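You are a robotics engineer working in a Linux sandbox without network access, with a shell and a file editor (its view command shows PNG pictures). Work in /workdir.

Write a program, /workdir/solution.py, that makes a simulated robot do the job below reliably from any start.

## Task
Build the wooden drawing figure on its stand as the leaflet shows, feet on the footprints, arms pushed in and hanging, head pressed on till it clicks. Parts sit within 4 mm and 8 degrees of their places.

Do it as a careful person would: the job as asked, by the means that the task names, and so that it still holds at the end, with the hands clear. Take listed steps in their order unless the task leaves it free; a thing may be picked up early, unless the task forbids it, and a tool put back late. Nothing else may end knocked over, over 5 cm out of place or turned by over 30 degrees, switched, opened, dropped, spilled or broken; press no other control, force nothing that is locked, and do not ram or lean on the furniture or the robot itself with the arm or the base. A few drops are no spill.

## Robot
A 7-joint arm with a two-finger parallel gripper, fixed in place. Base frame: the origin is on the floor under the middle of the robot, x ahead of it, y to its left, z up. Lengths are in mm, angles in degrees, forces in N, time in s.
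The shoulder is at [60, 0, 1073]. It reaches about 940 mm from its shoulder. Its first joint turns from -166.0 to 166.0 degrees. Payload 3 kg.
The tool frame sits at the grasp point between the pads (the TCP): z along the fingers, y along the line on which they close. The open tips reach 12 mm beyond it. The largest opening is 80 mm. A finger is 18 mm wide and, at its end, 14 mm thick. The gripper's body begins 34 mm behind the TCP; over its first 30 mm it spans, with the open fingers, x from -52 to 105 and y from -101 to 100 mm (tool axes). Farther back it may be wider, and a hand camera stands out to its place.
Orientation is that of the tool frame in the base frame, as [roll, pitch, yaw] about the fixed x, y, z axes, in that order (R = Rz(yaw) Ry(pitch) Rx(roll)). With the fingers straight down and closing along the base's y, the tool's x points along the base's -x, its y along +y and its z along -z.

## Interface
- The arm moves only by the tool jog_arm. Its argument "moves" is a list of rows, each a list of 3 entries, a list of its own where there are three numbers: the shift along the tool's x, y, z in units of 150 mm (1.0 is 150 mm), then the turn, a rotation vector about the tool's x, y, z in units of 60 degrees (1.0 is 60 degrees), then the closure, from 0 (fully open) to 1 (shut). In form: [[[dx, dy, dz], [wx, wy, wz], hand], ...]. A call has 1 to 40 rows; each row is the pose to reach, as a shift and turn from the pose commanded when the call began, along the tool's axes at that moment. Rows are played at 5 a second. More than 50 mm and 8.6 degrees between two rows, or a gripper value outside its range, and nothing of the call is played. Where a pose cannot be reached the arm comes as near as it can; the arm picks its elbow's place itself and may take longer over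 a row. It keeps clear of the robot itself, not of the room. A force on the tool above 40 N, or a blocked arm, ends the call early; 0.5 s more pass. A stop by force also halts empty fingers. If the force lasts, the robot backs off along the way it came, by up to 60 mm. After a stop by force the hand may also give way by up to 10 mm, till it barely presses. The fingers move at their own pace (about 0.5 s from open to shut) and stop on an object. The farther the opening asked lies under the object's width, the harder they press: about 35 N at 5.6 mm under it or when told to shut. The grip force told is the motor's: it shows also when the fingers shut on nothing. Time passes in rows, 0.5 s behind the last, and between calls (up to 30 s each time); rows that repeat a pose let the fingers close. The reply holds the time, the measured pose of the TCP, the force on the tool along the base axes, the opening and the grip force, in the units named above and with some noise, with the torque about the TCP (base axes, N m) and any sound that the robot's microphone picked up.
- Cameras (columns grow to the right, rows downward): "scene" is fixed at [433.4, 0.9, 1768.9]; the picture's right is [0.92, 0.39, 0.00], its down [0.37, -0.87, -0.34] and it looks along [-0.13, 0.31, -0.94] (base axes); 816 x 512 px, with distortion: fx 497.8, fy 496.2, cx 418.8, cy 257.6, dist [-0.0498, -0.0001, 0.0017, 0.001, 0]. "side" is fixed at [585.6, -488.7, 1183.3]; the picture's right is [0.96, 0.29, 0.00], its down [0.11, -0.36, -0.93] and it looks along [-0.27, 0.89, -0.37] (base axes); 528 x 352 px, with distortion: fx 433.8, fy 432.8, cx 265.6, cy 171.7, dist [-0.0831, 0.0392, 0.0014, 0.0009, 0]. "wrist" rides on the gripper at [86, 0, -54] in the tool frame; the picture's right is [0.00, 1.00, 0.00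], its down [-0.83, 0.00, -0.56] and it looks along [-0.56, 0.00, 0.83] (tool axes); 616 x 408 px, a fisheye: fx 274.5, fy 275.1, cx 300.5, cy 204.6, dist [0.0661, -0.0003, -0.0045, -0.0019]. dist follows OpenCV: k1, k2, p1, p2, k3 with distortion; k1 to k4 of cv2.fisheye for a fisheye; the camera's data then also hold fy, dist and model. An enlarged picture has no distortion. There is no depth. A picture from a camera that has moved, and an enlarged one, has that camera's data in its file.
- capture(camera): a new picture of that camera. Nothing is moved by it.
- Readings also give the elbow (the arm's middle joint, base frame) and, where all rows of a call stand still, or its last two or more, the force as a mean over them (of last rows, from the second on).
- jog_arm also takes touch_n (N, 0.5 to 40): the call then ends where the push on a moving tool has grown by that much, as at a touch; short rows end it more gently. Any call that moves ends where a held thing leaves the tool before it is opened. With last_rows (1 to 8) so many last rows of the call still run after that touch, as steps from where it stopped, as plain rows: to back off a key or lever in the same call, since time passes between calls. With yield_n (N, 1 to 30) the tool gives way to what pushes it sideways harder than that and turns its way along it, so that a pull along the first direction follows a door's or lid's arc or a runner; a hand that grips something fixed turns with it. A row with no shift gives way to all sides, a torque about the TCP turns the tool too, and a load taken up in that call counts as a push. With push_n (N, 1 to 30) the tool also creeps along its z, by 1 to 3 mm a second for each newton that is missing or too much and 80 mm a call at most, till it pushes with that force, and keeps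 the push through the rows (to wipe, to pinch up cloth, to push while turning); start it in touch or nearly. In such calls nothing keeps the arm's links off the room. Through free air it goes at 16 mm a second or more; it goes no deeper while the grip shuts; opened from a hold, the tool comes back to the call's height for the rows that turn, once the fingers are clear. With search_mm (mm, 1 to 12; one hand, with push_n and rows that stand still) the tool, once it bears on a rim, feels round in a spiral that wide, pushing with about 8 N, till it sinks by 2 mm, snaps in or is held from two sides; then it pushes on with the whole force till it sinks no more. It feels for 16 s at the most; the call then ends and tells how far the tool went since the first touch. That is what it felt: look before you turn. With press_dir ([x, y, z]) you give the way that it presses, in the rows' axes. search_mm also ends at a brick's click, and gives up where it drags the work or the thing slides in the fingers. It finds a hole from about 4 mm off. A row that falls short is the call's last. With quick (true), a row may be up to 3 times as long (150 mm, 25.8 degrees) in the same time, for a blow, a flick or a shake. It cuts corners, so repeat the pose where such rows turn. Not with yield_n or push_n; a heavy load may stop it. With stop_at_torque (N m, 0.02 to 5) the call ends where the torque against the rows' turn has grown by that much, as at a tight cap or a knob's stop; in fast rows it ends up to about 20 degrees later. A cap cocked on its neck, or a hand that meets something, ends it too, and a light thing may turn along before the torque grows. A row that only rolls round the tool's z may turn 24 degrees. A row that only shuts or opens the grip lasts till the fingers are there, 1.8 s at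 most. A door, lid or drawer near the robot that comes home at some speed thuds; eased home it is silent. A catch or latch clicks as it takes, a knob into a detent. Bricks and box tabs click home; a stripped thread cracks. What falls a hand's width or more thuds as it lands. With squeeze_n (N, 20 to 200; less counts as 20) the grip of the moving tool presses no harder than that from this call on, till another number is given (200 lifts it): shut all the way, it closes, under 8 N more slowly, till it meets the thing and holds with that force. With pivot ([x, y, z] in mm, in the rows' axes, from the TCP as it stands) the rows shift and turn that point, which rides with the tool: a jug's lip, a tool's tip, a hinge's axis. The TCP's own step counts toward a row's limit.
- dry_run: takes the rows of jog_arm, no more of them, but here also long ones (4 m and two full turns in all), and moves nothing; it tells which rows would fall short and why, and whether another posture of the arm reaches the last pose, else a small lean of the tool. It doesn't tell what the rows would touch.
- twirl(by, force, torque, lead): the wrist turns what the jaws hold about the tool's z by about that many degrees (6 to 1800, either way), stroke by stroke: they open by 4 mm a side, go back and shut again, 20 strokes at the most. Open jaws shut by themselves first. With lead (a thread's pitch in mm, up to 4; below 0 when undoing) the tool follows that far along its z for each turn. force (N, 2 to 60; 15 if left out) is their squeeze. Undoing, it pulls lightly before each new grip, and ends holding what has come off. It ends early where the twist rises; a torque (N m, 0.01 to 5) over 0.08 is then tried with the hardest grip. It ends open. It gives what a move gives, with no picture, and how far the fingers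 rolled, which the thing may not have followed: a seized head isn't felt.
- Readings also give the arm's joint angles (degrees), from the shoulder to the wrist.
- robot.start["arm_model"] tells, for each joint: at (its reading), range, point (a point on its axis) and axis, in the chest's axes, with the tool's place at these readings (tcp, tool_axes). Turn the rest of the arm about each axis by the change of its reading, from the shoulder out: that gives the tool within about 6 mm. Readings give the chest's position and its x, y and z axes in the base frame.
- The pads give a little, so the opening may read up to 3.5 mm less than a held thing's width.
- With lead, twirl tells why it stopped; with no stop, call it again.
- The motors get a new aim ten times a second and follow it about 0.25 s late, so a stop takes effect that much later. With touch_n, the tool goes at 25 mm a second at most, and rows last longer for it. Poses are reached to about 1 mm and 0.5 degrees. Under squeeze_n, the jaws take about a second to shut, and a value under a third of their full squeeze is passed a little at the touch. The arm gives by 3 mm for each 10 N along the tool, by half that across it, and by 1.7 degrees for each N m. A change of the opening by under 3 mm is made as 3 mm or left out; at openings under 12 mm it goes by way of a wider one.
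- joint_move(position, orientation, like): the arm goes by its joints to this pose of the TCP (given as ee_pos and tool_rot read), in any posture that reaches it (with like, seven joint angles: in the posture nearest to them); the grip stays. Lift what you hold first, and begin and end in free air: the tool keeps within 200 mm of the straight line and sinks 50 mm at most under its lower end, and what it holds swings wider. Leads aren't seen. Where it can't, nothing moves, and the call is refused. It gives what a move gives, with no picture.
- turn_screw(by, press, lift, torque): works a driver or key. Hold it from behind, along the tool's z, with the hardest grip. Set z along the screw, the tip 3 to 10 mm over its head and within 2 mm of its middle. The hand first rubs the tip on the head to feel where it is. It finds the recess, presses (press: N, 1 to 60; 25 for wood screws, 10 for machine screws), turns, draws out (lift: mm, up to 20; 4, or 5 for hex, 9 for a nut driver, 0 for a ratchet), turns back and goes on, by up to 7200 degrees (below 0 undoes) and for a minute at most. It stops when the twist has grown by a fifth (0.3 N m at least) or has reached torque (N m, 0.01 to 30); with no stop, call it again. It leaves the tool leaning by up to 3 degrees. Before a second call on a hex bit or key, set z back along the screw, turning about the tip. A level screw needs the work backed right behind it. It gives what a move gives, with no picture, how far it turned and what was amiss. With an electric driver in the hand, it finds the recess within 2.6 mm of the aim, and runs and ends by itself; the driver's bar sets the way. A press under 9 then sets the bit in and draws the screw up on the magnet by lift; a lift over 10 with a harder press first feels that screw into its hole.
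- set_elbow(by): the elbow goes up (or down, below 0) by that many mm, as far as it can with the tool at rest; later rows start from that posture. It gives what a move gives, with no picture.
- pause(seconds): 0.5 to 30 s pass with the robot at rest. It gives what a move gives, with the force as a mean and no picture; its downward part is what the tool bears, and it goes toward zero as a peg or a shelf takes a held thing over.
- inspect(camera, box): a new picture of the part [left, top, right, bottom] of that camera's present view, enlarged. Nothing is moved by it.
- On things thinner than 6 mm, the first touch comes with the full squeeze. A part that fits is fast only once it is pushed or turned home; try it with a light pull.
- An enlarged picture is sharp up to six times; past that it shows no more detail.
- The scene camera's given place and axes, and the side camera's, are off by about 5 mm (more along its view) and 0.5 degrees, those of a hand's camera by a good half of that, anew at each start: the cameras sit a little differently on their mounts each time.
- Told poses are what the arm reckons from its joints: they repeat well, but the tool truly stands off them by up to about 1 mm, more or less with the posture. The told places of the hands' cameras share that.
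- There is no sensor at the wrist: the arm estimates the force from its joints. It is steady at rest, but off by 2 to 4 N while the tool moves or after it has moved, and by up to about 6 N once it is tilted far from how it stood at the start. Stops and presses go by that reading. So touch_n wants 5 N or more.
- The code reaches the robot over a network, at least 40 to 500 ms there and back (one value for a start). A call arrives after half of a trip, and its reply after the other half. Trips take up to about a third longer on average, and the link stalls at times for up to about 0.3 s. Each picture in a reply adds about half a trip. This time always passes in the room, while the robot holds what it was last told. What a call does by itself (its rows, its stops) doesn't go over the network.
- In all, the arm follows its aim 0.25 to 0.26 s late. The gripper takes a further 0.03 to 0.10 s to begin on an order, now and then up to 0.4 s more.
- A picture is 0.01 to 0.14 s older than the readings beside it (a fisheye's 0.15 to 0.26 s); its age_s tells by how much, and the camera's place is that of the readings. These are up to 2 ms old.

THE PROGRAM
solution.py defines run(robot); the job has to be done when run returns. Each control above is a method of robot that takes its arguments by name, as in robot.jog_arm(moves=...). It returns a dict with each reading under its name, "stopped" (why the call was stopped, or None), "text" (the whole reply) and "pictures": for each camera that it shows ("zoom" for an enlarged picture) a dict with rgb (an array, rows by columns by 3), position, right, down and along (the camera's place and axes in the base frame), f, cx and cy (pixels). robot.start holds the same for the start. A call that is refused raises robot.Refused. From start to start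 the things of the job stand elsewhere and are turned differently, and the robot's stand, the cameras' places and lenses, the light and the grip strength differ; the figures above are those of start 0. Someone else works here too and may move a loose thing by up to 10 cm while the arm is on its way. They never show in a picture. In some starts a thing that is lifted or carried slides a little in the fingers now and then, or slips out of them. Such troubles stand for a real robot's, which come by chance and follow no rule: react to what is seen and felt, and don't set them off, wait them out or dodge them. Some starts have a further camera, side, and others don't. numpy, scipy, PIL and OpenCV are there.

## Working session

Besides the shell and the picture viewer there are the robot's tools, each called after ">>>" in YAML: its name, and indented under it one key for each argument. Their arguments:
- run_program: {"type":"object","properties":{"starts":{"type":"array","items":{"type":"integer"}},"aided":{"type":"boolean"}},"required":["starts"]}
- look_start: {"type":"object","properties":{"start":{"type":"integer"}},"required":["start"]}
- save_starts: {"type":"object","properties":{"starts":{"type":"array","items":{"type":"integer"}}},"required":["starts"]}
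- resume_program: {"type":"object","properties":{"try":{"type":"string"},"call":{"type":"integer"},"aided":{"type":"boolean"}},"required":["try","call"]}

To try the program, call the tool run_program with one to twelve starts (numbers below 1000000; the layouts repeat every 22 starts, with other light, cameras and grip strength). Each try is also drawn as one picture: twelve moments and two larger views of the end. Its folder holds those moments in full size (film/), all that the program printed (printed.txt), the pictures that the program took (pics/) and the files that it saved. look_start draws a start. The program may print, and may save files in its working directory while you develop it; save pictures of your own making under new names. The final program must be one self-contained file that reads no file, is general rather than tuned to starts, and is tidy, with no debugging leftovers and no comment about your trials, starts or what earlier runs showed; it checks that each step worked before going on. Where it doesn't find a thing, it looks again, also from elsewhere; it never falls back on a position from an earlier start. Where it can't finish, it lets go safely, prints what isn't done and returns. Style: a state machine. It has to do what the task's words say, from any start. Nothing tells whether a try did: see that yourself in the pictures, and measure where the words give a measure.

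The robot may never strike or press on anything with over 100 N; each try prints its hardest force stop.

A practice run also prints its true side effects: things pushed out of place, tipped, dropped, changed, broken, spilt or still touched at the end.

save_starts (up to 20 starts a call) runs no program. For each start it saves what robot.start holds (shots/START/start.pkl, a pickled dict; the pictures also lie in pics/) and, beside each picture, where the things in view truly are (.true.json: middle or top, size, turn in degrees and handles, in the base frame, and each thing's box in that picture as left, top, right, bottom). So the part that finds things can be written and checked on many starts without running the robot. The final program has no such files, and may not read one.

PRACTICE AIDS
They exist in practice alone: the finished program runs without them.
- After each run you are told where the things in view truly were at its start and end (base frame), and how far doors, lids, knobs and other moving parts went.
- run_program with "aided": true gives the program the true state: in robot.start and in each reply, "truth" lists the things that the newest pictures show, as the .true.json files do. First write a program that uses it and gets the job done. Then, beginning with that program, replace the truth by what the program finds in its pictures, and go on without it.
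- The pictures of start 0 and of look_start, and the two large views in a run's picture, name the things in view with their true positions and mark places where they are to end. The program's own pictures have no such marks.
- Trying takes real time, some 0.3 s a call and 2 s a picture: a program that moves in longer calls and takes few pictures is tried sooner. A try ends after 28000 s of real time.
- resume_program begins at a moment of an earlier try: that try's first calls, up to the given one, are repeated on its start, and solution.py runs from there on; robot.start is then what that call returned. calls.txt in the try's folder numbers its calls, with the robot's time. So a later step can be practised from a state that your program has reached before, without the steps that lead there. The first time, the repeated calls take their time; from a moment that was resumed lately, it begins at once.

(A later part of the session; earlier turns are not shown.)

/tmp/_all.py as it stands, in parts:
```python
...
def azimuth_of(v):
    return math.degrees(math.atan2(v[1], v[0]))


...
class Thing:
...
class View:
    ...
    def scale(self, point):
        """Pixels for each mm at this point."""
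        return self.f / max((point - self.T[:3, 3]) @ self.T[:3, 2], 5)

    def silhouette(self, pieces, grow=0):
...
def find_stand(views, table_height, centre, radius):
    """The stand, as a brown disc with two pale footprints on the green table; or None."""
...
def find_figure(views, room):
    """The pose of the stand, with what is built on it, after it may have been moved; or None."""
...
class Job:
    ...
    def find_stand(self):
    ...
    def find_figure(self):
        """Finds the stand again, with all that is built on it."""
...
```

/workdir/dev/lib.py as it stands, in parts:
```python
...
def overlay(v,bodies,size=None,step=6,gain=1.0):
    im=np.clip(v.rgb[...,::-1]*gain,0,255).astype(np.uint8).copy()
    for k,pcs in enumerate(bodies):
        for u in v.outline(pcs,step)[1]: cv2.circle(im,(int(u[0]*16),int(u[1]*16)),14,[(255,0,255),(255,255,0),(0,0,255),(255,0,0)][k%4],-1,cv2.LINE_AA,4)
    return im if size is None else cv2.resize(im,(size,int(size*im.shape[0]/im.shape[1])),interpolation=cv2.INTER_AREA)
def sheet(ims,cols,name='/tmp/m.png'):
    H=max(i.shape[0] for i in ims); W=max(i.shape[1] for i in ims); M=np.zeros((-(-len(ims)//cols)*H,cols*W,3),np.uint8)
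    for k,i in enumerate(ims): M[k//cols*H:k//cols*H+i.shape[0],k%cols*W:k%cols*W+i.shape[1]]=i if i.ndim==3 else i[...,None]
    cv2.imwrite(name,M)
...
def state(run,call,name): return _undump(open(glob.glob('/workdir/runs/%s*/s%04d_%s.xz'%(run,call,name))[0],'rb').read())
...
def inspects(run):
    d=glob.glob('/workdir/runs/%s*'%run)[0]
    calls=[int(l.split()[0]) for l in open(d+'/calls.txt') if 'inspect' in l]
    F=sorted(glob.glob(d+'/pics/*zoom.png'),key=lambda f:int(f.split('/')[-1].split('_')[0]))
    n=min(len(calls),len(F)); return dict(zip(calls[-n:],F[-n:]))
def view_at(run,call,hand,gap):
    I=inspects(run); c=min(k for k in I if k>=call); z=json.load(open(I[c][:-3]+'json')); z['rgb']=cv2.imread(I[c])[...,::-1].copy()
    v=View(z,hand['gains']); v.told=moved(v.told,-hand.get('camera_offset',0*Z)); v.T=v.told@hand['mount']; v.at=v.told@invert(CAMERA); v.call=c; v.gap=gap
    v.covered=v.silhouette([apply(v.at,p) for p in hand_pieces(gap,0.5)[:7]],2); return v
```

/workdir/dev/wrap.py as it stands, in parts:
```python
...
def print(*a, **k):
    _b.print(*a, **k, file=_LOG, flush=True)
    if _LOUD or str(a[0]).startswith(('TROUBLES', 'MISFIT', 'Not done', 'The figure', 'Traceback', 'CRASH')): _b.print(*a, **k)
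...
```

>>> resume_program:
  try: "032_start3"
  call: 858

```text
start 3: the program ran to its end; ended at 1255 s after 62 calls; force stops 0; side effects: none; picture: runs/035_start3/film.png
truly, at the start (base frame, mm): figure stand middle [643.0, 126.0, 761.0], turned -94.0 degrees; wooden lower leg middle [698.0, 463.0, 799.0], turned -160.0 degrees; wooden thigh middle [521.0, 590.0, 791.0], turned -96.0 degrees; wooden arm middle [501.0, -211.0, 755.0], turned -160.0 degrees; wooden lower leg middle [655.0, 534.0, 799.0], turned -142.0 degrees; wooden thigh middle [582.0, 469.0, 791.0], turned 123.0 degrees; wooden arm middle [643.0, -164.0, 756.0], turned 147.0 degrees; wooden hip block middle [582.0, -179.0, 784.0], turned -99.0 degrees; wooden waist ball middle [523.0, 414.0, 758.0], turned 44.0 degrees; wooden chest block middle [668.0, -229.0, 786.0], turned -70.0 degrees; wooden head middle [735.0, -115.0, 762.0], turned 54.0 degrees; leg parts board middle [603.0, 505.0, 749.0], turned -90.0 degrees
truly, at the end (base frame, mm): figure stand middle [643.0, 126.0, 761.0], turned -94.0 degrees; wooden lower leg middle [632.0, 144.0, 812.0], turned -94.0 degrees; wooden thigh middle [644.0, 143.0, 888.0], turned -117.0 degrees; wooden arm middle [645.0, 91.0, 954.0], turned 85.0 degrees; wooden lower leg middle [629.0, 110.0, 812.0], turned -93.0 degrees; wooden thigh middle [641.0, 109.0, 888.0], turned -2.0 degrees; wooden arm middle [642.0, -164.0, 756.0], turned 147.0 degrees; wooden hip block middle [643.0, 126.0, 952.0], turned 86.0 degrees; wooden waist ball middle [643.0, 126.0, 960.0], turned 27.0 degrees; wooden chest block middle [643.0, 126.0, 1006.0], turned 85.0 degrees; wooden head middle [643.0, 126.0, 1057.0], turned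 35.0 degrees; drawing figure leaflet middle [891.0, 221.0, 873.0], turned -89.0 degrees; body parts board middle [597.0, -109.0, 820.0], turned -90.0 degrees
TROUBLES []
MISFIT {'left lower leg': [0.0, 0.4], 'right lower leg': [-0.3, 0.6], 'left thigh': [0.7, 0.0], 'right thigh': [0.8, 0.0], 'hip block': [-1.0, -0.5], 'waist ball': [0.1, 0.0], 'chest block': [0.1, -0.8], 'head': [-0.5, 0.0], 'left arm': [3.4, 5.4]}
Not done: the right arm is not on the figure.
```

```bash
cd /workdir; grep -v "built \(left\|right\) \(lower\|thigh\)\|built waist\|built head\|built hip" runs/035_start3/log.txt | cut -c1-120 | head -22; cd dev; cat > s12.py <<'EOF'
from lib import *
import os
run,c,off=sys.argv[1],int(sys.argv[2]),int(sys.argv[3])
d=state(run,c,'recover'); h=d['hand']; room=d['room']; I=inspects(run); ks=[k for k in sorted(I) if k>c-off][:3]
vs=[view_at(run,k,h,h['gap']) for k in ks]
for v in vs:
    if h['load']: v.covered|=v.silhouette(Thing(h['load'].kind,v.at@h['load'].T).pieces,round(1.5*v.scale(v.at[:3,3])))
st=find_stand(vs,room.table_height,room.stand.T[:3,3],150); print(ks,st and (st.T-room.stand.T)[:3,3],st and azimuth_of(st.T[:3,0])-azimuth_of(room.stand.T[:3,0]))
T=find_figure(vs,room); print(T is not None and ((T-room.stand.T)[:3,3],azimuth_of(T[:3,0])-azimuth_of(room.stand.T[:3,0])))
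ims=[]
for v in vs:
    im=overlay(v,[room.stand.pieces,[p for b in room.built.values() for p in b.pieces]],None,8,1.3); im[v.covered]//=2; ims.append(cv2.resize(im,(500,500),interpolation=cv2.INTER_AREA))
sheet(ims,3)
EOF
python s12.py 032_start5 727 4
```

```text
  PLAN left arm tilt 88 cost 2.76 | z -67.2 open 14/30 tw 0 | pick lean 8 | place lean 27 from -49 cam up spin -75 | exi
[860|0s|0] push_in
    hover err [0.14, -0.01, 0.25] hop [0. 0. 0.]
    leanfit 0.98/138  tip [-2.4 -0.   0.2] lean 0.2 F [-2.1 -1.3  0.3]
    leanfit 0.99/138  tip [ 5.3 -0.4  1. ] lean 6.0 F [-1.9 -1.4  0.4]
    leanfit 0.97/136  tip [ 5.1  0.4 -1.2] lean 5.5 F [-1.3 -0.6  1.2]
    leanfit 0.96/136  tip [ 4.5  0.1 -2.6] lean 5.4 F [-0.3 -0.8  0.4]
    leanfit 0.99/143  tip [6.9 0.2 1.1] lean 0.6 F [-0.2 -1.5  0.9]
    leanfit 0.99/140  tip [10.2 -0.2  1.1] lean 3.2 F [-0.3  0.1  0.7]
    leanfit 0.99/141  tip [10.7 -0.1  0.4] lean 1.7 F [-1.9 -1.1  0.4]
    leanfit 0.98/141  tip [10.5  0.6 -1.6] lean 0.3 F [-2.1 -1.3  1.6]
    leanfit 0.96/135  tip [14.3  0.4 -1.5] lean 4.2 F [-1.4  0.2  0.6]
    leanfit 0.96/140  tip [15.3  0.3 -2.7] lean 0.5 F [-1.8 -0.3 -0.6]
    hover err [-0.32, 0.02, -2.75] hop [-0. -0. -0.]
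[894|1220s|65] release
[897|1225s|70] check
    built chest block     n9 sup 0.83/380 vs drawn [ 0.4  0.4 -0.2] [-0.   0.  -0.8]
    built left arm        n9 sup 0.82/790 vs drawn [ 3.9 -0.1 -1.9] [ 5.4  3.  -0.8]
[922|1254s|89] choose
TROUBLES []
MISFIT {'left lower leg': [0.0, 0.4], 'right lower leg': [-0.3, 0.6], 'left thigh': [0.7, 0.0], 'right thigh': [0.8, 0.0
Not done: the right arm is not on the figure.
[732, 736, 740] None None
False
```

View /tmp/m.png

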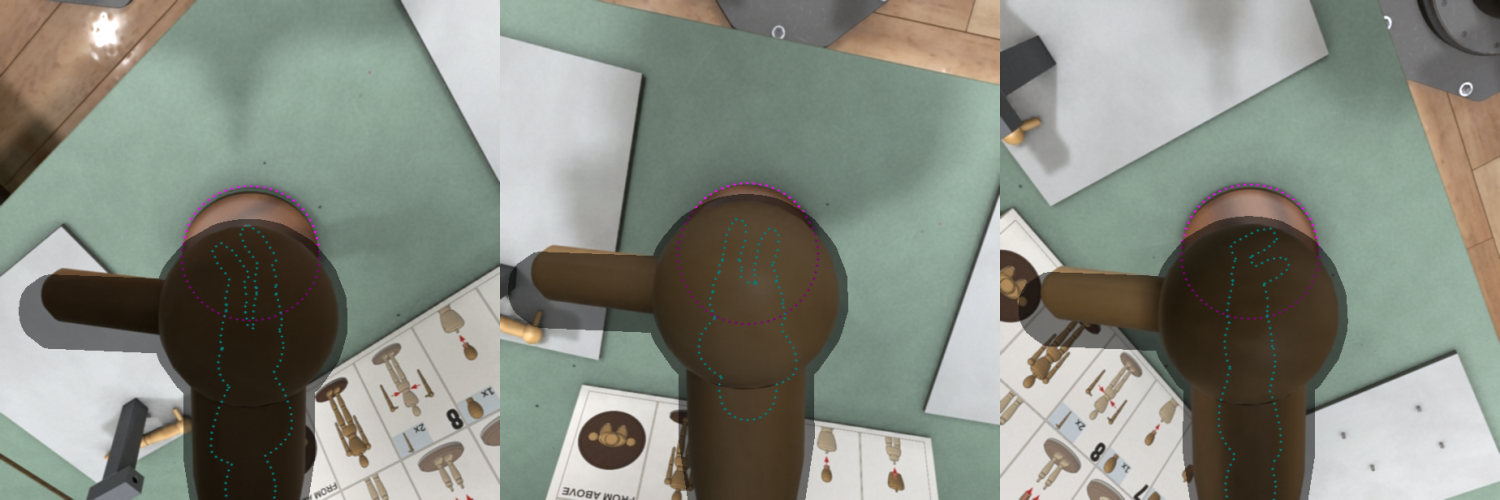

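```bash
cd /workdir && wc -l src/*.py dev/*.py && cat src/a_head.py src/b_chain.py
```

```text
   284 src/a_head.py
    71 src/b_chain.py
   253 src/c_vision.py
   247 src/d_find.py
   180 src/e_room.py
    80 src/e_tell.py
   190 src/f_hand.py
   273 src/g_plan.py
   559 src/h_job.py
    50 dev/base.py
    19 dev/c1.py
    19 dev/e1.py
    26 dev/e10.py
     8 dev/e11.py
     8 dev/e12.py
    23 dev/e13.py
    10 dev/e14.py
    14 dev/e15.py
    13 dev/e16.py
    24 dev/e2.py
    32 dev/e3.py
    37 dev/e4.py
    35 dev/e5.py
    19 dev/e6.py
    43 dev/e7.py
    39 dev/e8.py
    26 dev/e9.py
     5 dev/ed.py
    15 dev/g1.py
    20 dev/g2.py
     9 dev/g3.py
    46 dev/g4.py
    18 dev/g5.py
    23 dev/g6.py
    28 dev/g7.py
    91 dev/geo.py
    74 dev/kin.py
    43 dev/lib.py
     1 dev/model0.py
    14 dev/mont.py
     7 dev/s1.py
    17 dev/s10.py
    17 dev/s11.py
    13 dev/s12.py
    44 dev/s2.py
    24 dev/s3.py
    14 dev/s4.py
    15 dev/s5.py
    10 dev/s6.py
    13 dev/s7.py
    11 dev/s8.py
    16 dev/s9.py
    13 dev/t1.py
    13 dev/t10.py
    26 dev/t11.py
    33 dev/t12.py
    27 dev/t13.py
     9 dev/t14.py
    16 dev/t15.py
    11 dev/t2.py
     6 dev/t3.py
    27 dev/t4.py
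    15 dev/t5.py
    31 dev/t6.py
    14 dev/t7.py
     9 dev/t8.py
    11 dev/t9.py
   130 dev/wrap.py
    26 dev/xp.py
    51 dev/xq.py
  3638 total
"""Builds the wooden drawing figure on its stand.

Things are found and measured by matching their known outlines to pictures of the hand camera. A state machine
then takes the parts in the leaflet's order: look, grip, measure the part in the hand, put it on, check it.
Lengths are in mm, angles in degrees, forces in N. A pose is a 4 x 4 matrix, in the base frame unless named otherwise.
"""
import copy
import math
from collections import Counter
from dataclasses import dataclass, replace

import cv2
import numpy as np
from scipy import ndimage
from scipy.spatial import ConvexHull, cKDTree
from scipy.spatial.transform import Rotation

X, Y, Z = np.eye(3)


# ---------------------------------------------------------------------------------------------------- geometry

def unit(v):
    return np.asarray(v, float) / np.linalg.norm(v)


def heading(azimuth):
    return np.array([math.cos(math.radians(azimuth)), math.sin(math.radians(azimuth)), 0.0])


def azimuth_of(v):
    return math.degrees(math.atan2(v[1], v[0]))


def angle_between(a, b):
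    return math.degrees(math.acos(np.clip(unit(a) @ unit(b), -1, 1)))


def pose(p=(0, 0, 0), R=np.eye(3)):
    T = np.eye(4)
    T[:3, :3], T[:3, 3] = R, p
    return T


def shift(x=0.0, y=0.0, z=0.0):
    return pose((x, y, z))


def moved(T, by):
    return pose(by) @ T


def turn(axis, degrees, about=(0, 0, 0)):
    R = Rotation.from_rotvec(np.multiply(axis, degrees), degrees=True).as_matrix()
    return pose(about - R @ about, R)


def axes(z, x):
    """The rotation with this z axis whose x axis is nearest to x."""
    z = unit(z)
    x = unit(x - z * (x @ z))
    return np.column_stack([x, np.cross(z, x), z])


def apply(T, points):
    """Points moved by a pose, or by each of several poses."""
    moved_points = np.asarray(points, float) @ np.swapaxes(T[..., :3, :3], -1, -2)
    return moved_points + (T[:3, 3] if T.ndim == 2 else T[:, None, :3, 3])


def invert(T):
    return pose(-T[:3, :3].T @ T[:3, 3], T[:3, :3].T)


def rotation_vector(R):
    return Rotation.from_matrix(R).as_rotvec(degrees=True)


def backed(tools, distance):
    return tools @ shift(z=-distance)


def line(start, end, step=8):
    """The poses on a straight way, with the end's attitude."""
    way = (start - end)[:3, 3]
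    return np.array([moved(end, way * share) for share in np.linspace(1, 0, int(np.linalg.norm(way) / step) + 2)])


def ring(axis, radius, count):
    """Shifts all round, square to an axis."""
    return [axes(axis, unit((1, 2, 3))) @ heading(360 * i / count) * radius for i in range(count)]


def grid(*ticks):
    return np.stack(np.meshgrid(*ticks, indexing="ij"), -1).reshape(-1, len(ticks))


def box(low, high):
    return grid(*zip(low, high)).astype(float)


def lathe(*rings, at=(0, 0, 0)):
    """Points of a convex turned body; a ring is (z, radius) or (z, half width along x, half width along y)."""
    a = np.linspace(0, 2 * np.pi, 40, endpoint=False)
    return np.vstack([np.column_stack([r[1] * np.cos(a), r[-1] * np.sin(a), np.full(len(a), r[0])])
                      for r in rings]) + at


def peg(root, tip):
    return lathe((root, 3.5), (tip - 1.7, 3.5), (tip, 2.35))


class Shape:
    """A body made of convex pieces, in its own frame."""

    def __init__(self, *pieces, cell=3.0):
        self.pieces = pieces
        self.corners = np.vstack(pieces)
        self.low, self.high = self.corners.min(0), self.corners.max(0)
        self.middle = (self.low + self.high) / 2
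        self.radius = np.linalg.norm(self.corners - self.middle, axis=1).max()
        self.faces = [ConvexHull(p, qhull_options="QJ").equations for p in pieces]
        cells = grid(*[np.arange(m - cell * n, m + cell * n + 1, cell)
                       for m, n in zip(self.middle, np.ceil((self.high - self.middle) / cell) + 3)])
        depth, normal = self.distance(cells)
        self.inside = cells[depth < 0]
        self.around = cells[(depth > 1.5 * cell) & (depth < 3 * cell)]
        near = np.abs(depth) < cell * 0.6
        self.skin = cells[near] - depth[near, None] * normal[near]

    def distance(self, points):
        """How far points lie outside the body (about), and the outward direction there."""
        depth, normal = np.full(len(points), np.inf), np.zeros((len(points), 3))
        for faces in self.faces:
            gaps = points @ faces[:, :3].T + faces[:, 3]
            face, gap = gaps.argmax(1), gaps.max(1)
            nearer = gap < depth
            depth[nearer], normal[nearer] = gap[nearer], faces[face[nearer], :3]
        return depth, normal


@dataclass(eq=False)
class Thing:
    kind: str
    T: np.ndarray

    @property
    def shape(self):
        return SHAPES[self.kind]

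    @property
    def middle(self):
        return apply(self.T, self.shape.middle)

    @property
    def corners(self):
        return apply(self.T, self.shape.corners)

    @property
    def pieces(self):
        return [apply(self.T, p) for p in self.shape.pieces]

    @property
    def skin(self):
        return apply(self.T, self.shape.skin)


# ---------------------------------------------------------------------------------------------------- the kit
# A part's frame: the origin in the mouth of its hole, z up as built, toes towards -y. An arm's origin is in its
# shoulder ball, with the peg along x. The stand's origin is on its top, between the pins.

HALF_FOOT = np.array([[7.9, 10.6, 0], [10.1, -19.1, 0], [5.2, -34.6, 0], [6.5, 10.7, 11], [8.6, -6.4, 10.2],
                      [9.4, -20.8, 6.9], [5.5, -34.5, 4.9]])
SHAPES = {
    "lower leg": Shape(np.vstack([HALF_FOOT, HALF_FOOT * [-1, 1, 1]]),
                       lathe((10.5, 5), (13.1, 7.1), (16.7, 8), (19.1, 7.5), (21.2, 6.5)),
                       lathe((21.2, 6.7), (40, 8.85), (59.5, 10.5), (71, 9.3)),
                       lathe((70.5, 7.6), (72.4, 8.7), (77.8, 9.45), (81.2, 8.95), (83.9, 7.1)), peg(83.9, 100)),
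    "thigh": Shape(lathe((0, 9.3), (20, 11.2), (44.7, 12.5), (56.7, 10.5)),
                   lathe((56.7, 8.4), (60.3, 10.1), (63.6, 10.45), (67.7, 9.55), (70.8, 7.2)), peg(70.8, 84.9)),
    "hip block": Shape(lathe((0, 26.5), (3, 28.95), (11.1, 29.4), (24.1, 26.85), (31.6, 23.15), (33.8, 20.2))
                       * [1, 0.62, 1], peg(33.8, 70)),
    "waist ball": Shape(lathe((0, 14.65), (5, 16.55), (9, 17), (13, 16.55), (18, 14.55))),
    "chest block": Shape(lathe((0, 20.7), (19, 27), (40.2, 30.9), (53.5, 30.6), (58.6, 26), (62.8, 6.4))
                         * [1, 0.6, 1], peg(62, 73.8)),
    "head": Shape(lathe((0, 7.52), (11, 7.52)),
                  lathe((11, 7.55), (15, 11), (23.8, 14.15), (34, 15.5), (43, 14.3), (49.6, 10.45), (52.6, 4.8))),
    "arm": Shape(lathe(*[(11 * math.sin(a), 11 * math.cos(a)) for a in np.linspace(-1.4, 1.4, 11)]),
                 peg(8, 27)[:, [2, 0, 1]],
                 lathe((-8, 7.4), (-21.6, 8.3), (-56, 6.5)), lathe((-56, 6.4), (-67, 6.7), (-80, 6), (-108, 4.1)),
                 lathe((-108, 3, 4.5), (-117.3, 3.7, 8.7), (-128, 2.9, 6.4), (-132, 0.9, 2.2))),
    "stand": Shape(lathe((-22, 72), (0, 72)), *[lathe((0, 3), (20, 3), at=(x, 0, 0)) for x in (-17, 17)], cell=5),
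    "board": Shape(box((-130, -150, -9), (130, 150, 0)), cell=8),
    "hanger": Shape(box((-12, -12, 0), (12, 12, 128)), box((-30.5, -12, 128), (30.5, 12, 152)), cell=4),
    "leaflet": Shape(np.vstack([box((-210, 0, 0), (210, 4, 0)), box((-210, 189, 265), (210, 193, 265))]), cell=12),
}
FOOTPRINTS = [lathe((0, 12.1, 26.1), at=(x, -12, 0)) for x in (-17, 17)]
ROUND = ("thigh", "waist ball", "head")
# The ways a part can rest: what points up then, and the step in degrees at which its heading is tried.
RESTING = {
    "lower leg": [(Z, 15), ((1, 0.15, 0), 12), ((-1, 0.15, 0), 12), (-Y, 12)],
    "thigh": [(Z, 360), ((1, 0, -0.03), 12)],
    "hip block": [(Z, 15), (Y, 15)],
    "waist ball": [(Z, 360), ((0.5, 0, 0.87), 45), (X, 30)],
    "chest block": [(Z, 15), ((0, 1, 0.1), 15)],
    "head": [((0.97, 0, 0.22), 15), (Z, 360)],
    "arm": [((-0.25, 0.97, 0), 8), ((-0.25, -0.97, 0), 8), (X, 8)],
}
BOARD_PINS = np.vstack([lathe((3, 3), (9, 3), at=(x, y, 0))[::10]
                        for x, y in ((-3, 14), (75, 23), (-8, -86), (71, -81))])


@dataclass
class Site:
    """Where a part may be gripped: a height on its axis and its width there. The jaws may have any heading round the
    axis unless `spins` are given (at 0 they close along y), and are square to it unless `skew` says otherwise."""
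    height: float
    width: float
    cost: float = 0
    spins: tuple = ()
    skew: float = 0


GRIP_SITES = {
    "lower leg": [Site(69, 21), Site(56, 21.5, 0.1), Site(42, 19.5, 0.5), Site(93, 7, 1.5)],
    "thigh": [Site(52, 25), Site(43, 25.5), Site(28, 24.5, 0.4), Site(79, 7, 1.5)],
    "hip block": [Site(47, 7), Site(58, 7, 0.3), Site(16, 37, 0.4, (0, 180)), Site(14, 59, 1, (90, 270))],
    "waist ball": [Site(9, 34)],
    "chest block": [Site(44, 37, 0, (0, 180)), Site(32, 37, 0.5, (0, 180)), Site(44, 62, 0.6, (90, 270)),
                    Site(69, 7, 2)],
    "head": [Site(33, 31), *[Site(32, 35, 1, skew=a) for a in (-25, 25)],
             *[Site(31, 41, 2, skew=a) for a in (-45, 45)], Site(26.3, 54, 4, skew=90)],
    "arm": [Site(-30, 17, 0.3), Site(-44, 16), Site(-55, 14.5), Site(-66, 13.5), Site(-76, 13.5, 0.15),
            Site(-88, 12.5, 0.5), Site(-100, 11, 1.2)],
}


@dataclass(eq=False)
class Slot:
    """A place in the figure: its pose on the stand, the slots whose pegs or holes take it, and the way in."""
    name: str
    kind: str
    T: np.ndarray
    carriers: tuple
    travel: float

    @property
    def axis(self):
        """The direction in which the part comes off, in its own frame."""
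        return -X if self.kind == "arm" else Z

    @property
    def joint(self):
        """The point of the part that meets its carrier first: its peg's tip or its hole's mouth."""
        return 27 * X if self.kind == "arm" else 0 * Z


SIDES = {"right": -1, "left": 1}
STEPS = [
    [Slot(f"{side} lower leg", "lower leg", shift(17 * s), (), 20) for side, s in SIDES.items()],
    [Slot(f"{side} thigh", "thigh", shift(17 * s, 0, 84), (f"{side} lower leg",), 16) for side, s in SIDES.items()],
    [Slot("hip block", "hip block", shift(z=155), ("right thigh", "left thigh"), 14)],
    [Slot("waist ball", "waist ball", shift(z=189), ("hip block",), 36)],
    [Slot("chest block", "chest block", shift(z=207), ("hip block",), 18)],
    [Slot("head", "head", shift(z=269), ("chest block",), 12)],
    [Slot(f"{side} arm", "arm", shift(42 * s, 0, 252.9) @ turn(Z, 90 + 90 * s), ("chest block",), 16)
     for side, s in SIDES.items()],
]
SLOTS = {slot.name: slot for step in STEPS for slot in step}

NOMINAL_TABLE_HEIGHT = 741
TALLEST_THING = 280
TRANSIT_MARGIN = 18
RELEASE_PLAY = 8
TWIST_PLAY = 4
LAST_LOOK = 45
BACK_OFF = 75
EMPTY_GAP = 2
FINGER_REACH = 11.5
CAMERA = pose((86, 0, -54), axes((-0.5624, 0, 0.8269), Y))
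START_HEIGHT = 1150
GOOD_SUPPORT = 0.6
LEAST_SUPPORT = 0.35
MOST_SETBACKS = 10


# ---------------------------------------------------------------------------------------------------- kinematics

class Chain:
    """The arm's joints: where the links are, and which angles give a pose."""

    def __init__(self, start):
        model = start["arm_model"]
        chest = np.array(start["chest position"], float)
        self.at = np.array(model["at"], float)
        self.low, self.high = np.array(model["range"], float).T
        self.point = np.array(model["point"], float) + chest
        self.axis = np.array([unit(axis) for axis in model["axis"]])
        self.cross = np.array([np.cross(np.eye(3), axis) for axis in self.axis])
        self.tool = pose(model["tcp"] + chest, Rotation.from_matrix(np.transpose(model["tool_axes"])).as_matrix())

    def forward(self, q):
        """Tool poses, and each joint's point and axis, for rows of angles."""
        change = np.radians(np.atleast_2d(q) - self.at)
        R, t = np.tile(np.eye(3), (len(change), 1, 1)), np.zeros((len(change), 3))
        points, directions = [], []
        for j, K in enumerate(self.cross):
            points.append(R @ self.point[j] + t)
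            directions.append(R @ self.axis[j])
            sin, cos = np.sin(change[:, j, None, None]), np.cos(change[:, j, None, None])
            R = R @ (np.eye(3) + sin * K + (1 - cos) * (K @ K))
            t = points[-1] - R @ self.point[j]
        T = np.tile(np.eye(4), (len(change), 1, 1))
        T[:, :3, :3], T[:, :3, 3] = R, t
        return T @ self.tool, np.stack(points, 1), np.stack(directions, 1)

    def strain(self, q):
        """How far a posture is from an easy one, with the elbow up and not far back, and no joint near its end."""
        room = np.minimum(q - self.low, self.high - q)
        elbow_back = -np.sin(np.radians(q[..., 1])) * np.cos(np.radians(q[..., 0]))
        return (np.sum((np.clip(25 - room, 0, None) / 15) ** 2, -1) + (np.clip(elbow_back - 0.5, 0, None) / 0.1) ** 2
                + (q[..., 2] / 70) ** 2 + (q[..., 4] / 130) ** 2)

    def solve(self, goals, seeds, ease=True, steps=45):
        """Angles for each goal from each seed, and whether they reach it."""
        q = np.array(seeds, float)
        goals = np.broadcast_to(goals, (len(q), 4, 4))
        for step in range(steps + 1):
            T, points, directions = self.forward(q)
            miss = np.hstack([(goals[:, :3, 3] - T[:, :3, 3]) / 300,
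                              Rotation.from_matrix(goals[:, :3, :3] @ T[:, :3, :3].transpose(0, 2, 1)).as_rotvec()])
            size = np.linalg.norm(miss, axis=1)
            if step == steps:
                return q, size < 0.002
            Jt = np.concatenate([np.cross(directions, T[:, None, :3, 3] - points) / 300, directions], 2)
            J = Jt.transpose(0, 2, 1)
            inverse = Jt @ np.linalg.inv(J @ Jt + 0.002 * np.eye(6))
            move = np.degrees(inverse @ (miss * np.minimum(1, 0.5 / (size + 1e-9))[:, None])[..., None])[..., 0]
            if ease and step < steps - 8:
                slope = self.strain(q[:, None] + np.eye(7)) - self.strain(q[:, None] - np.eye(7))
                move -= ((np.eye(7) - inverse @ J) @ np.clip(120 * slope, -8, 8)[..., None])[..., 0]
            q = np.clip(q + move, self.low + 2, self.high - 2)

    def postures(self, goals, dislike):
        """The best posture for each goal, by its strain and by `dislike`, and its strain (infinite where none)."""
        goals = np.reshape(goals, (-1, 4, 4))
        wrist = goals[:, :3, 3] - 210 * goals[:, :3, 2] - self.point[0]
        seeds = np.array([[0, 10, 0, 120, roll, bend, last] for roll, bend in ((0, 50), (80, 60), (-80, 60))
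                          for last in (-150, -45, 60)], float)
        q = np.tile(seeds, (len(goals), 1, 1))
        q[:, :, 0] = np.degrees(np.arctan2(wrist[:, 1], wrist[:, 0]))[:, None]
        q, good = self.solve(np.repeat(goals, len(seeds), 0), q.reshape(-1, 7))
        cost = np.where(good, self.strain(q), np.inf).reshape(len(goals), -1)
        best, rows = (cost + dislike(q).reshape(cost.shape)).argmin(1), np.arange(len(goals))
        return q.reshape(len(goals), -1, 7)[rows, best], cost[rows, best]
```

```bash
cd /workdir && cat src/f_hand.py
```

```text
# ---------------------------------------------------------------------------------------------------- the robot

class Trouble(Exception):
    """A step went otherwise than planned."""


class Refusal(Trouble):
    """The robot would not make a move."""


class Hand:
    """Moves the robot's tool, takes pictures with its camera and keeps its latest readings.

    `load` is the part in the jaws, with its pose in the tool frame. The camera's told places differ from those that
    follow from the tool's readings by `camera_offset`; `mount` is how it truly sits, against its nominal pose.
    """

    def __init__(self, robot):
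        self.robot, self.chain = robot, Chain(robot.start)
        self.closure, self.load, self.rested = 0.0, None, True
        self.note(robot.start)
        self.lens = robot.start["pictures"]["wrist"]
        self.camera_offset = self.lens["position"] - (self.at @ CAMERA)[:3, 3]
        self.mount, self.gains = np.eye(4), np.ones(3)

    def note(self, reply):
        self.at = pose(reply["ee_pos"], Rotation.from_euler("xyz", reply["tool_rot"], degrees=True).as_matrix())
        self.q, self.gap = np.array(reply["joint angles"], float), reply["finger_gap"]
        self.stopped, self.heard = reply.get("stopped"), str(reply.get("heard", ""))

    def order(self, control, **arguments):
        self.rested = False
        try:
            self.note(control(**arguments))
        except self.robot.Refused as refusal:
            raise Refusal(f"the robot refused a move: {refusal}") from refusal
        if self.load and self.gap < EMPTY_GAP:
            self.load = None
            raise Trouble("the part slipped out of the fingers")
        if self.stopped and "touch_n" not in arguments:
            raise Trouble(f"the arm was stopped: {self.stopped}")

    def trace(self, tools, touch=None):
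        """Goes through these poses in short steps. With `touch` (N), tells whether a touch ended the move."""
        changes = [invert(self.at) @ tool for tool in tools]
        rows = [[list(T[:3, 3] / 150), list(rotation_vector(T[:3, :3]) / 60), self.closure] for T in changes]
        self.order(self.robot.jog_arm, moves=rows, **({"touch_n": touch} if touch else {}))
        return bool(self.stopped)

    def slide(self, goal, step=30, touch=None):
        """Goes straight to a pose."""
        change = invert(self.at) @ goal
        way, twist = change[:3, 3], rotation_vector(change[:3, :3])
        count = int(np.clip(max(np.linalg.norm(way) / step, np.linalg.norm(twist) / 5) + 1, 1, 40))
        return self.trace([self.at @ moved(turn(twist, i / count), way * i / count) for i in range(1, count + 1)], touch)

    def swing(self, tools, q):
        """Goes to the last of these poses by the joints, else through all of them; tells whether it got there."""
        goal = tools[-1]
        angles = Rotation.from_matrix(goal[:3, :3]).as_euler("xyz", degrees=True)
        try:
            self.order(self.robot.joint_move, position=list(goal[:3, 3]), orientation=list(angles), like=list(q))
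        except Refusal:
            self.trace(tools)
        return np.abs(self.at - goal)[:3].max(0) @ [30, 30, 30, 1] < 6 and np.abs(self.q - q).max() < 30

    def set_gap(self, gap):
        self.load, self.closure = None, float(np.clip(1 - gap / 80, 0, 1))
        self.order(self.robot.jog_arm, moves=[[[0, 0, 0], [0, 0, 0], self.closure]] * 2)

    def wait(self, seconds):
        self.order(self.robot.pause, seconds=seconds)
        self.rested = True

    def carried(self):
        return Thing(self.load.kind, self.at @ self.load.T)

    def viewpoint(self, target, azimuth, elevation, distance, lead=8):
        """The tool pose that sees the target from there, `lead` degrees off the picture's middle, clear of the jaws."""
        place = target + distance * turn(np.cross(heading(azimuth), Z), elevation)[:3, :3] @ heading(azimuth)
        along = -turn(np.cross(heading(azimuth), Z), elevation - lead)[:3, :3] @ heading(azimuth)
        return pose(place, axes(along, heading(azimuth - 90))) @ invert(CAMERA)

    def photograph(self, points, of_load=False):
        """An enlarged picture of the hand camera that takes in these points."""
        if not self.rested:
            self.wait(0.5)
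        local = apply(invert(self.at @ CAMERA), points)
        off_axis = np.hypot(local[:, 0], local[:, 1]) + 1e-9
        angle = np.arctan2(off_axis, local[:, 2])
        radius = self.lens["f"] * angle * (1 + self.lens["dist"][0] * angle ** 2)
        size = np.array(self.lens["rgb"].shape[1::-1])
        pixels = np.clip(local[:, :2] * (radius / off_axis)[:, None] + [self.lens["cx"], self.lens["cy"]], 0, size)
        half = int(np.clip(np.ptp(pixels, axis=0).max() / 2 + 12, 50, size[1] / 2 - 4))
        middle = np.clip((pixels.min(0) + pixels.max(0)) / 2, half, size - half).astype(int)
        reply = self.robot.inspect(camera="wrist", box=[int(n) for n in (*(middle - half), *(middle + half))])
        view = View(reply["pictures"]["zoom"], self.gains)
        view.told = moved(view.told, -self.camera_offset)
        self.gains, view.T = view.gains, view.told @ self.mount
        view.covered = view.silhouette([apply(self.at, p) for p in hand_pieces(self.gap, 0.5)[:7]], 2)
        if self.load and not of_load:
            view.covered |= view.silhouette(self.carried().pieces, round(1.5 * view.scale(self.at[:3, 3])))
        return view


class Pilot:
    """Takes the hand through free air, on the lowest way that keeps it and its load clear of all things."""

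    def __init__(self, hand, room):
        self.hand, self.room, self.chain = hand, room, hand.chain

    def free_space(self, clearance, tools, q):
        space, load = np.minimum(clearance.of_hand(tools, self.hand.gap), clearance.of_links(q)), self.hand.load
        if load:
            above = self.room.headroom(apply(tools @ load.T, load.shape.corners)).min(1)
            space = np.minimum(space, np.minimum(clearance.of_load(tools @ load.T, load.shape), above))
        return space

    def can_slide(self, clearance, start, end, margin):
        """Whether the straight way between two poses near the present one is within reach and clear."""
        tools = line(start, end)
        q, reached = self.chain.solve(tools, np.tile(self.hand.q, (len(tools), 1)), ease=False, steps=12)
        return reached.all() and self.free_space(clearance, tools, q).min() >= margin

    def leg(self, start, q_start, goal, q_goal):
        """Tool poses and joint angles along a straight line of the joints."""
        count = int(max(np.abs(q_goal - q_start).max() / 1.5, 3))
        share = np.linspace(0, 1, count + 1)[:, None]
        q = q_start + share * (q_goal - q_start)
        tools = self.chain.forward(q)[0]
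        tools[:, :3, 3] += (1 - share) * (start - tools[0])[:3, 3] + share * (goal - tools[-1])[:3, 3]
        tools[-1] = goal
        return tools, q

    def route(self, clearance, goal, q_goal, margin):
        """The legs of a clear way to the goal, or None."""
        ends, q_ends = np.array([self.hand.at, goal]), np.array([self.hand.q, q_goal])
        space_at_ends = self.free_space(clearance, ends, q_ends)
        if space_at_ends[1] < 0:
            return None
        low, high = np.sort(ends[:, 2, 3])
        for level in np.r_[np.arange(low, high - 20, 45), high + np.array([0, 25, 50, 80, 120, 170, 230, 300, 380])]:
            raised = np.array([moved(T, Z * max(0, level - T[2, 3])) for T in ends])
            q_raised, reached = self.chain.solve(raised, q_ends, ease=False, steps=20)
            if not reached.all():
                continue
            stops = [(ends[0], q_ends[0])]
            stops += [(raised[i], q_raised[i]) for i in (0, 1) if level > ends[i, 2, 3] + 1] + [(goal, q_goal)]
            legs = [self.leg(*a, *b) for a, b in zip(stops, stops[1:])]
            tools, q = (np.concatenate(column) for column in zip(*legs))
            from_ends = np.linalg.norm(tools[:, None, :3, 3] - ends[:, :3, 3], axis=2)
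            wanted = np.minimum(margin, (space_at_ends - 1.5 + 0.1 * from_ends).min(1))
            if np.all(self.free_space(clearance, tools, q) >= wanted):
                return legs
        return None

    def travel(self, *goals, like=None):
        """Goes to the first of these poses that can be reached, in a posture like the given one; tells if it did."""
        clearance = Clearance(self.room, self.chain)
        for margin in (TRANSIT_MARGIN, 3):
            for goal in goals:
                if like is None:
                    (q,), (strain,) = self.chain.postures(goal, lambda q: np.abs(q - self.hand.q).max(1) / 200)
                    reached = np.isfinite(strain)
                else:
                    (q,), (reached,) = self.chain.solve(goal, [like], ease=False, steps=20)
                legs = self.route(clearance, goal, q, margin) if reached else None
                if legs and self.follow(legs):
                    return True
        return False

    def follow(self, legs):
        for tools, q in legs:
            for rows in np.array_split(np.arange(1, len(q)), math.ceil(len(q) / 30)):
                if not self.hand.swing(tools[rows], q[rows[-1]]):
                    return False
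        return True

    def views(self, points, *sights, details=()):
        """Pictures of the points, or of each of these details of them, from about these (azimuth, elevation,
        distance), where the hand can get there."""
        target, views = (points.min(0) + points.max(0)) / 2, []
        options = [(0, 0, 1), (0, 8, 1), (15, 0, 1), (-15, 0, 1), (0, 8, 1.25), (0, -10, 1), (30, 0, 1), (-30, 0, 1)]
        for azimuth, elevation, distance in sights:
            poses = [self.hand.viewpoint(target, azimuth + a, elevation + e, distance * d) for a, e, d in options]
            if self.travel(*poses):
                views += [self.hand.photograph(detail) for detail in details or [points]]
        return views
```

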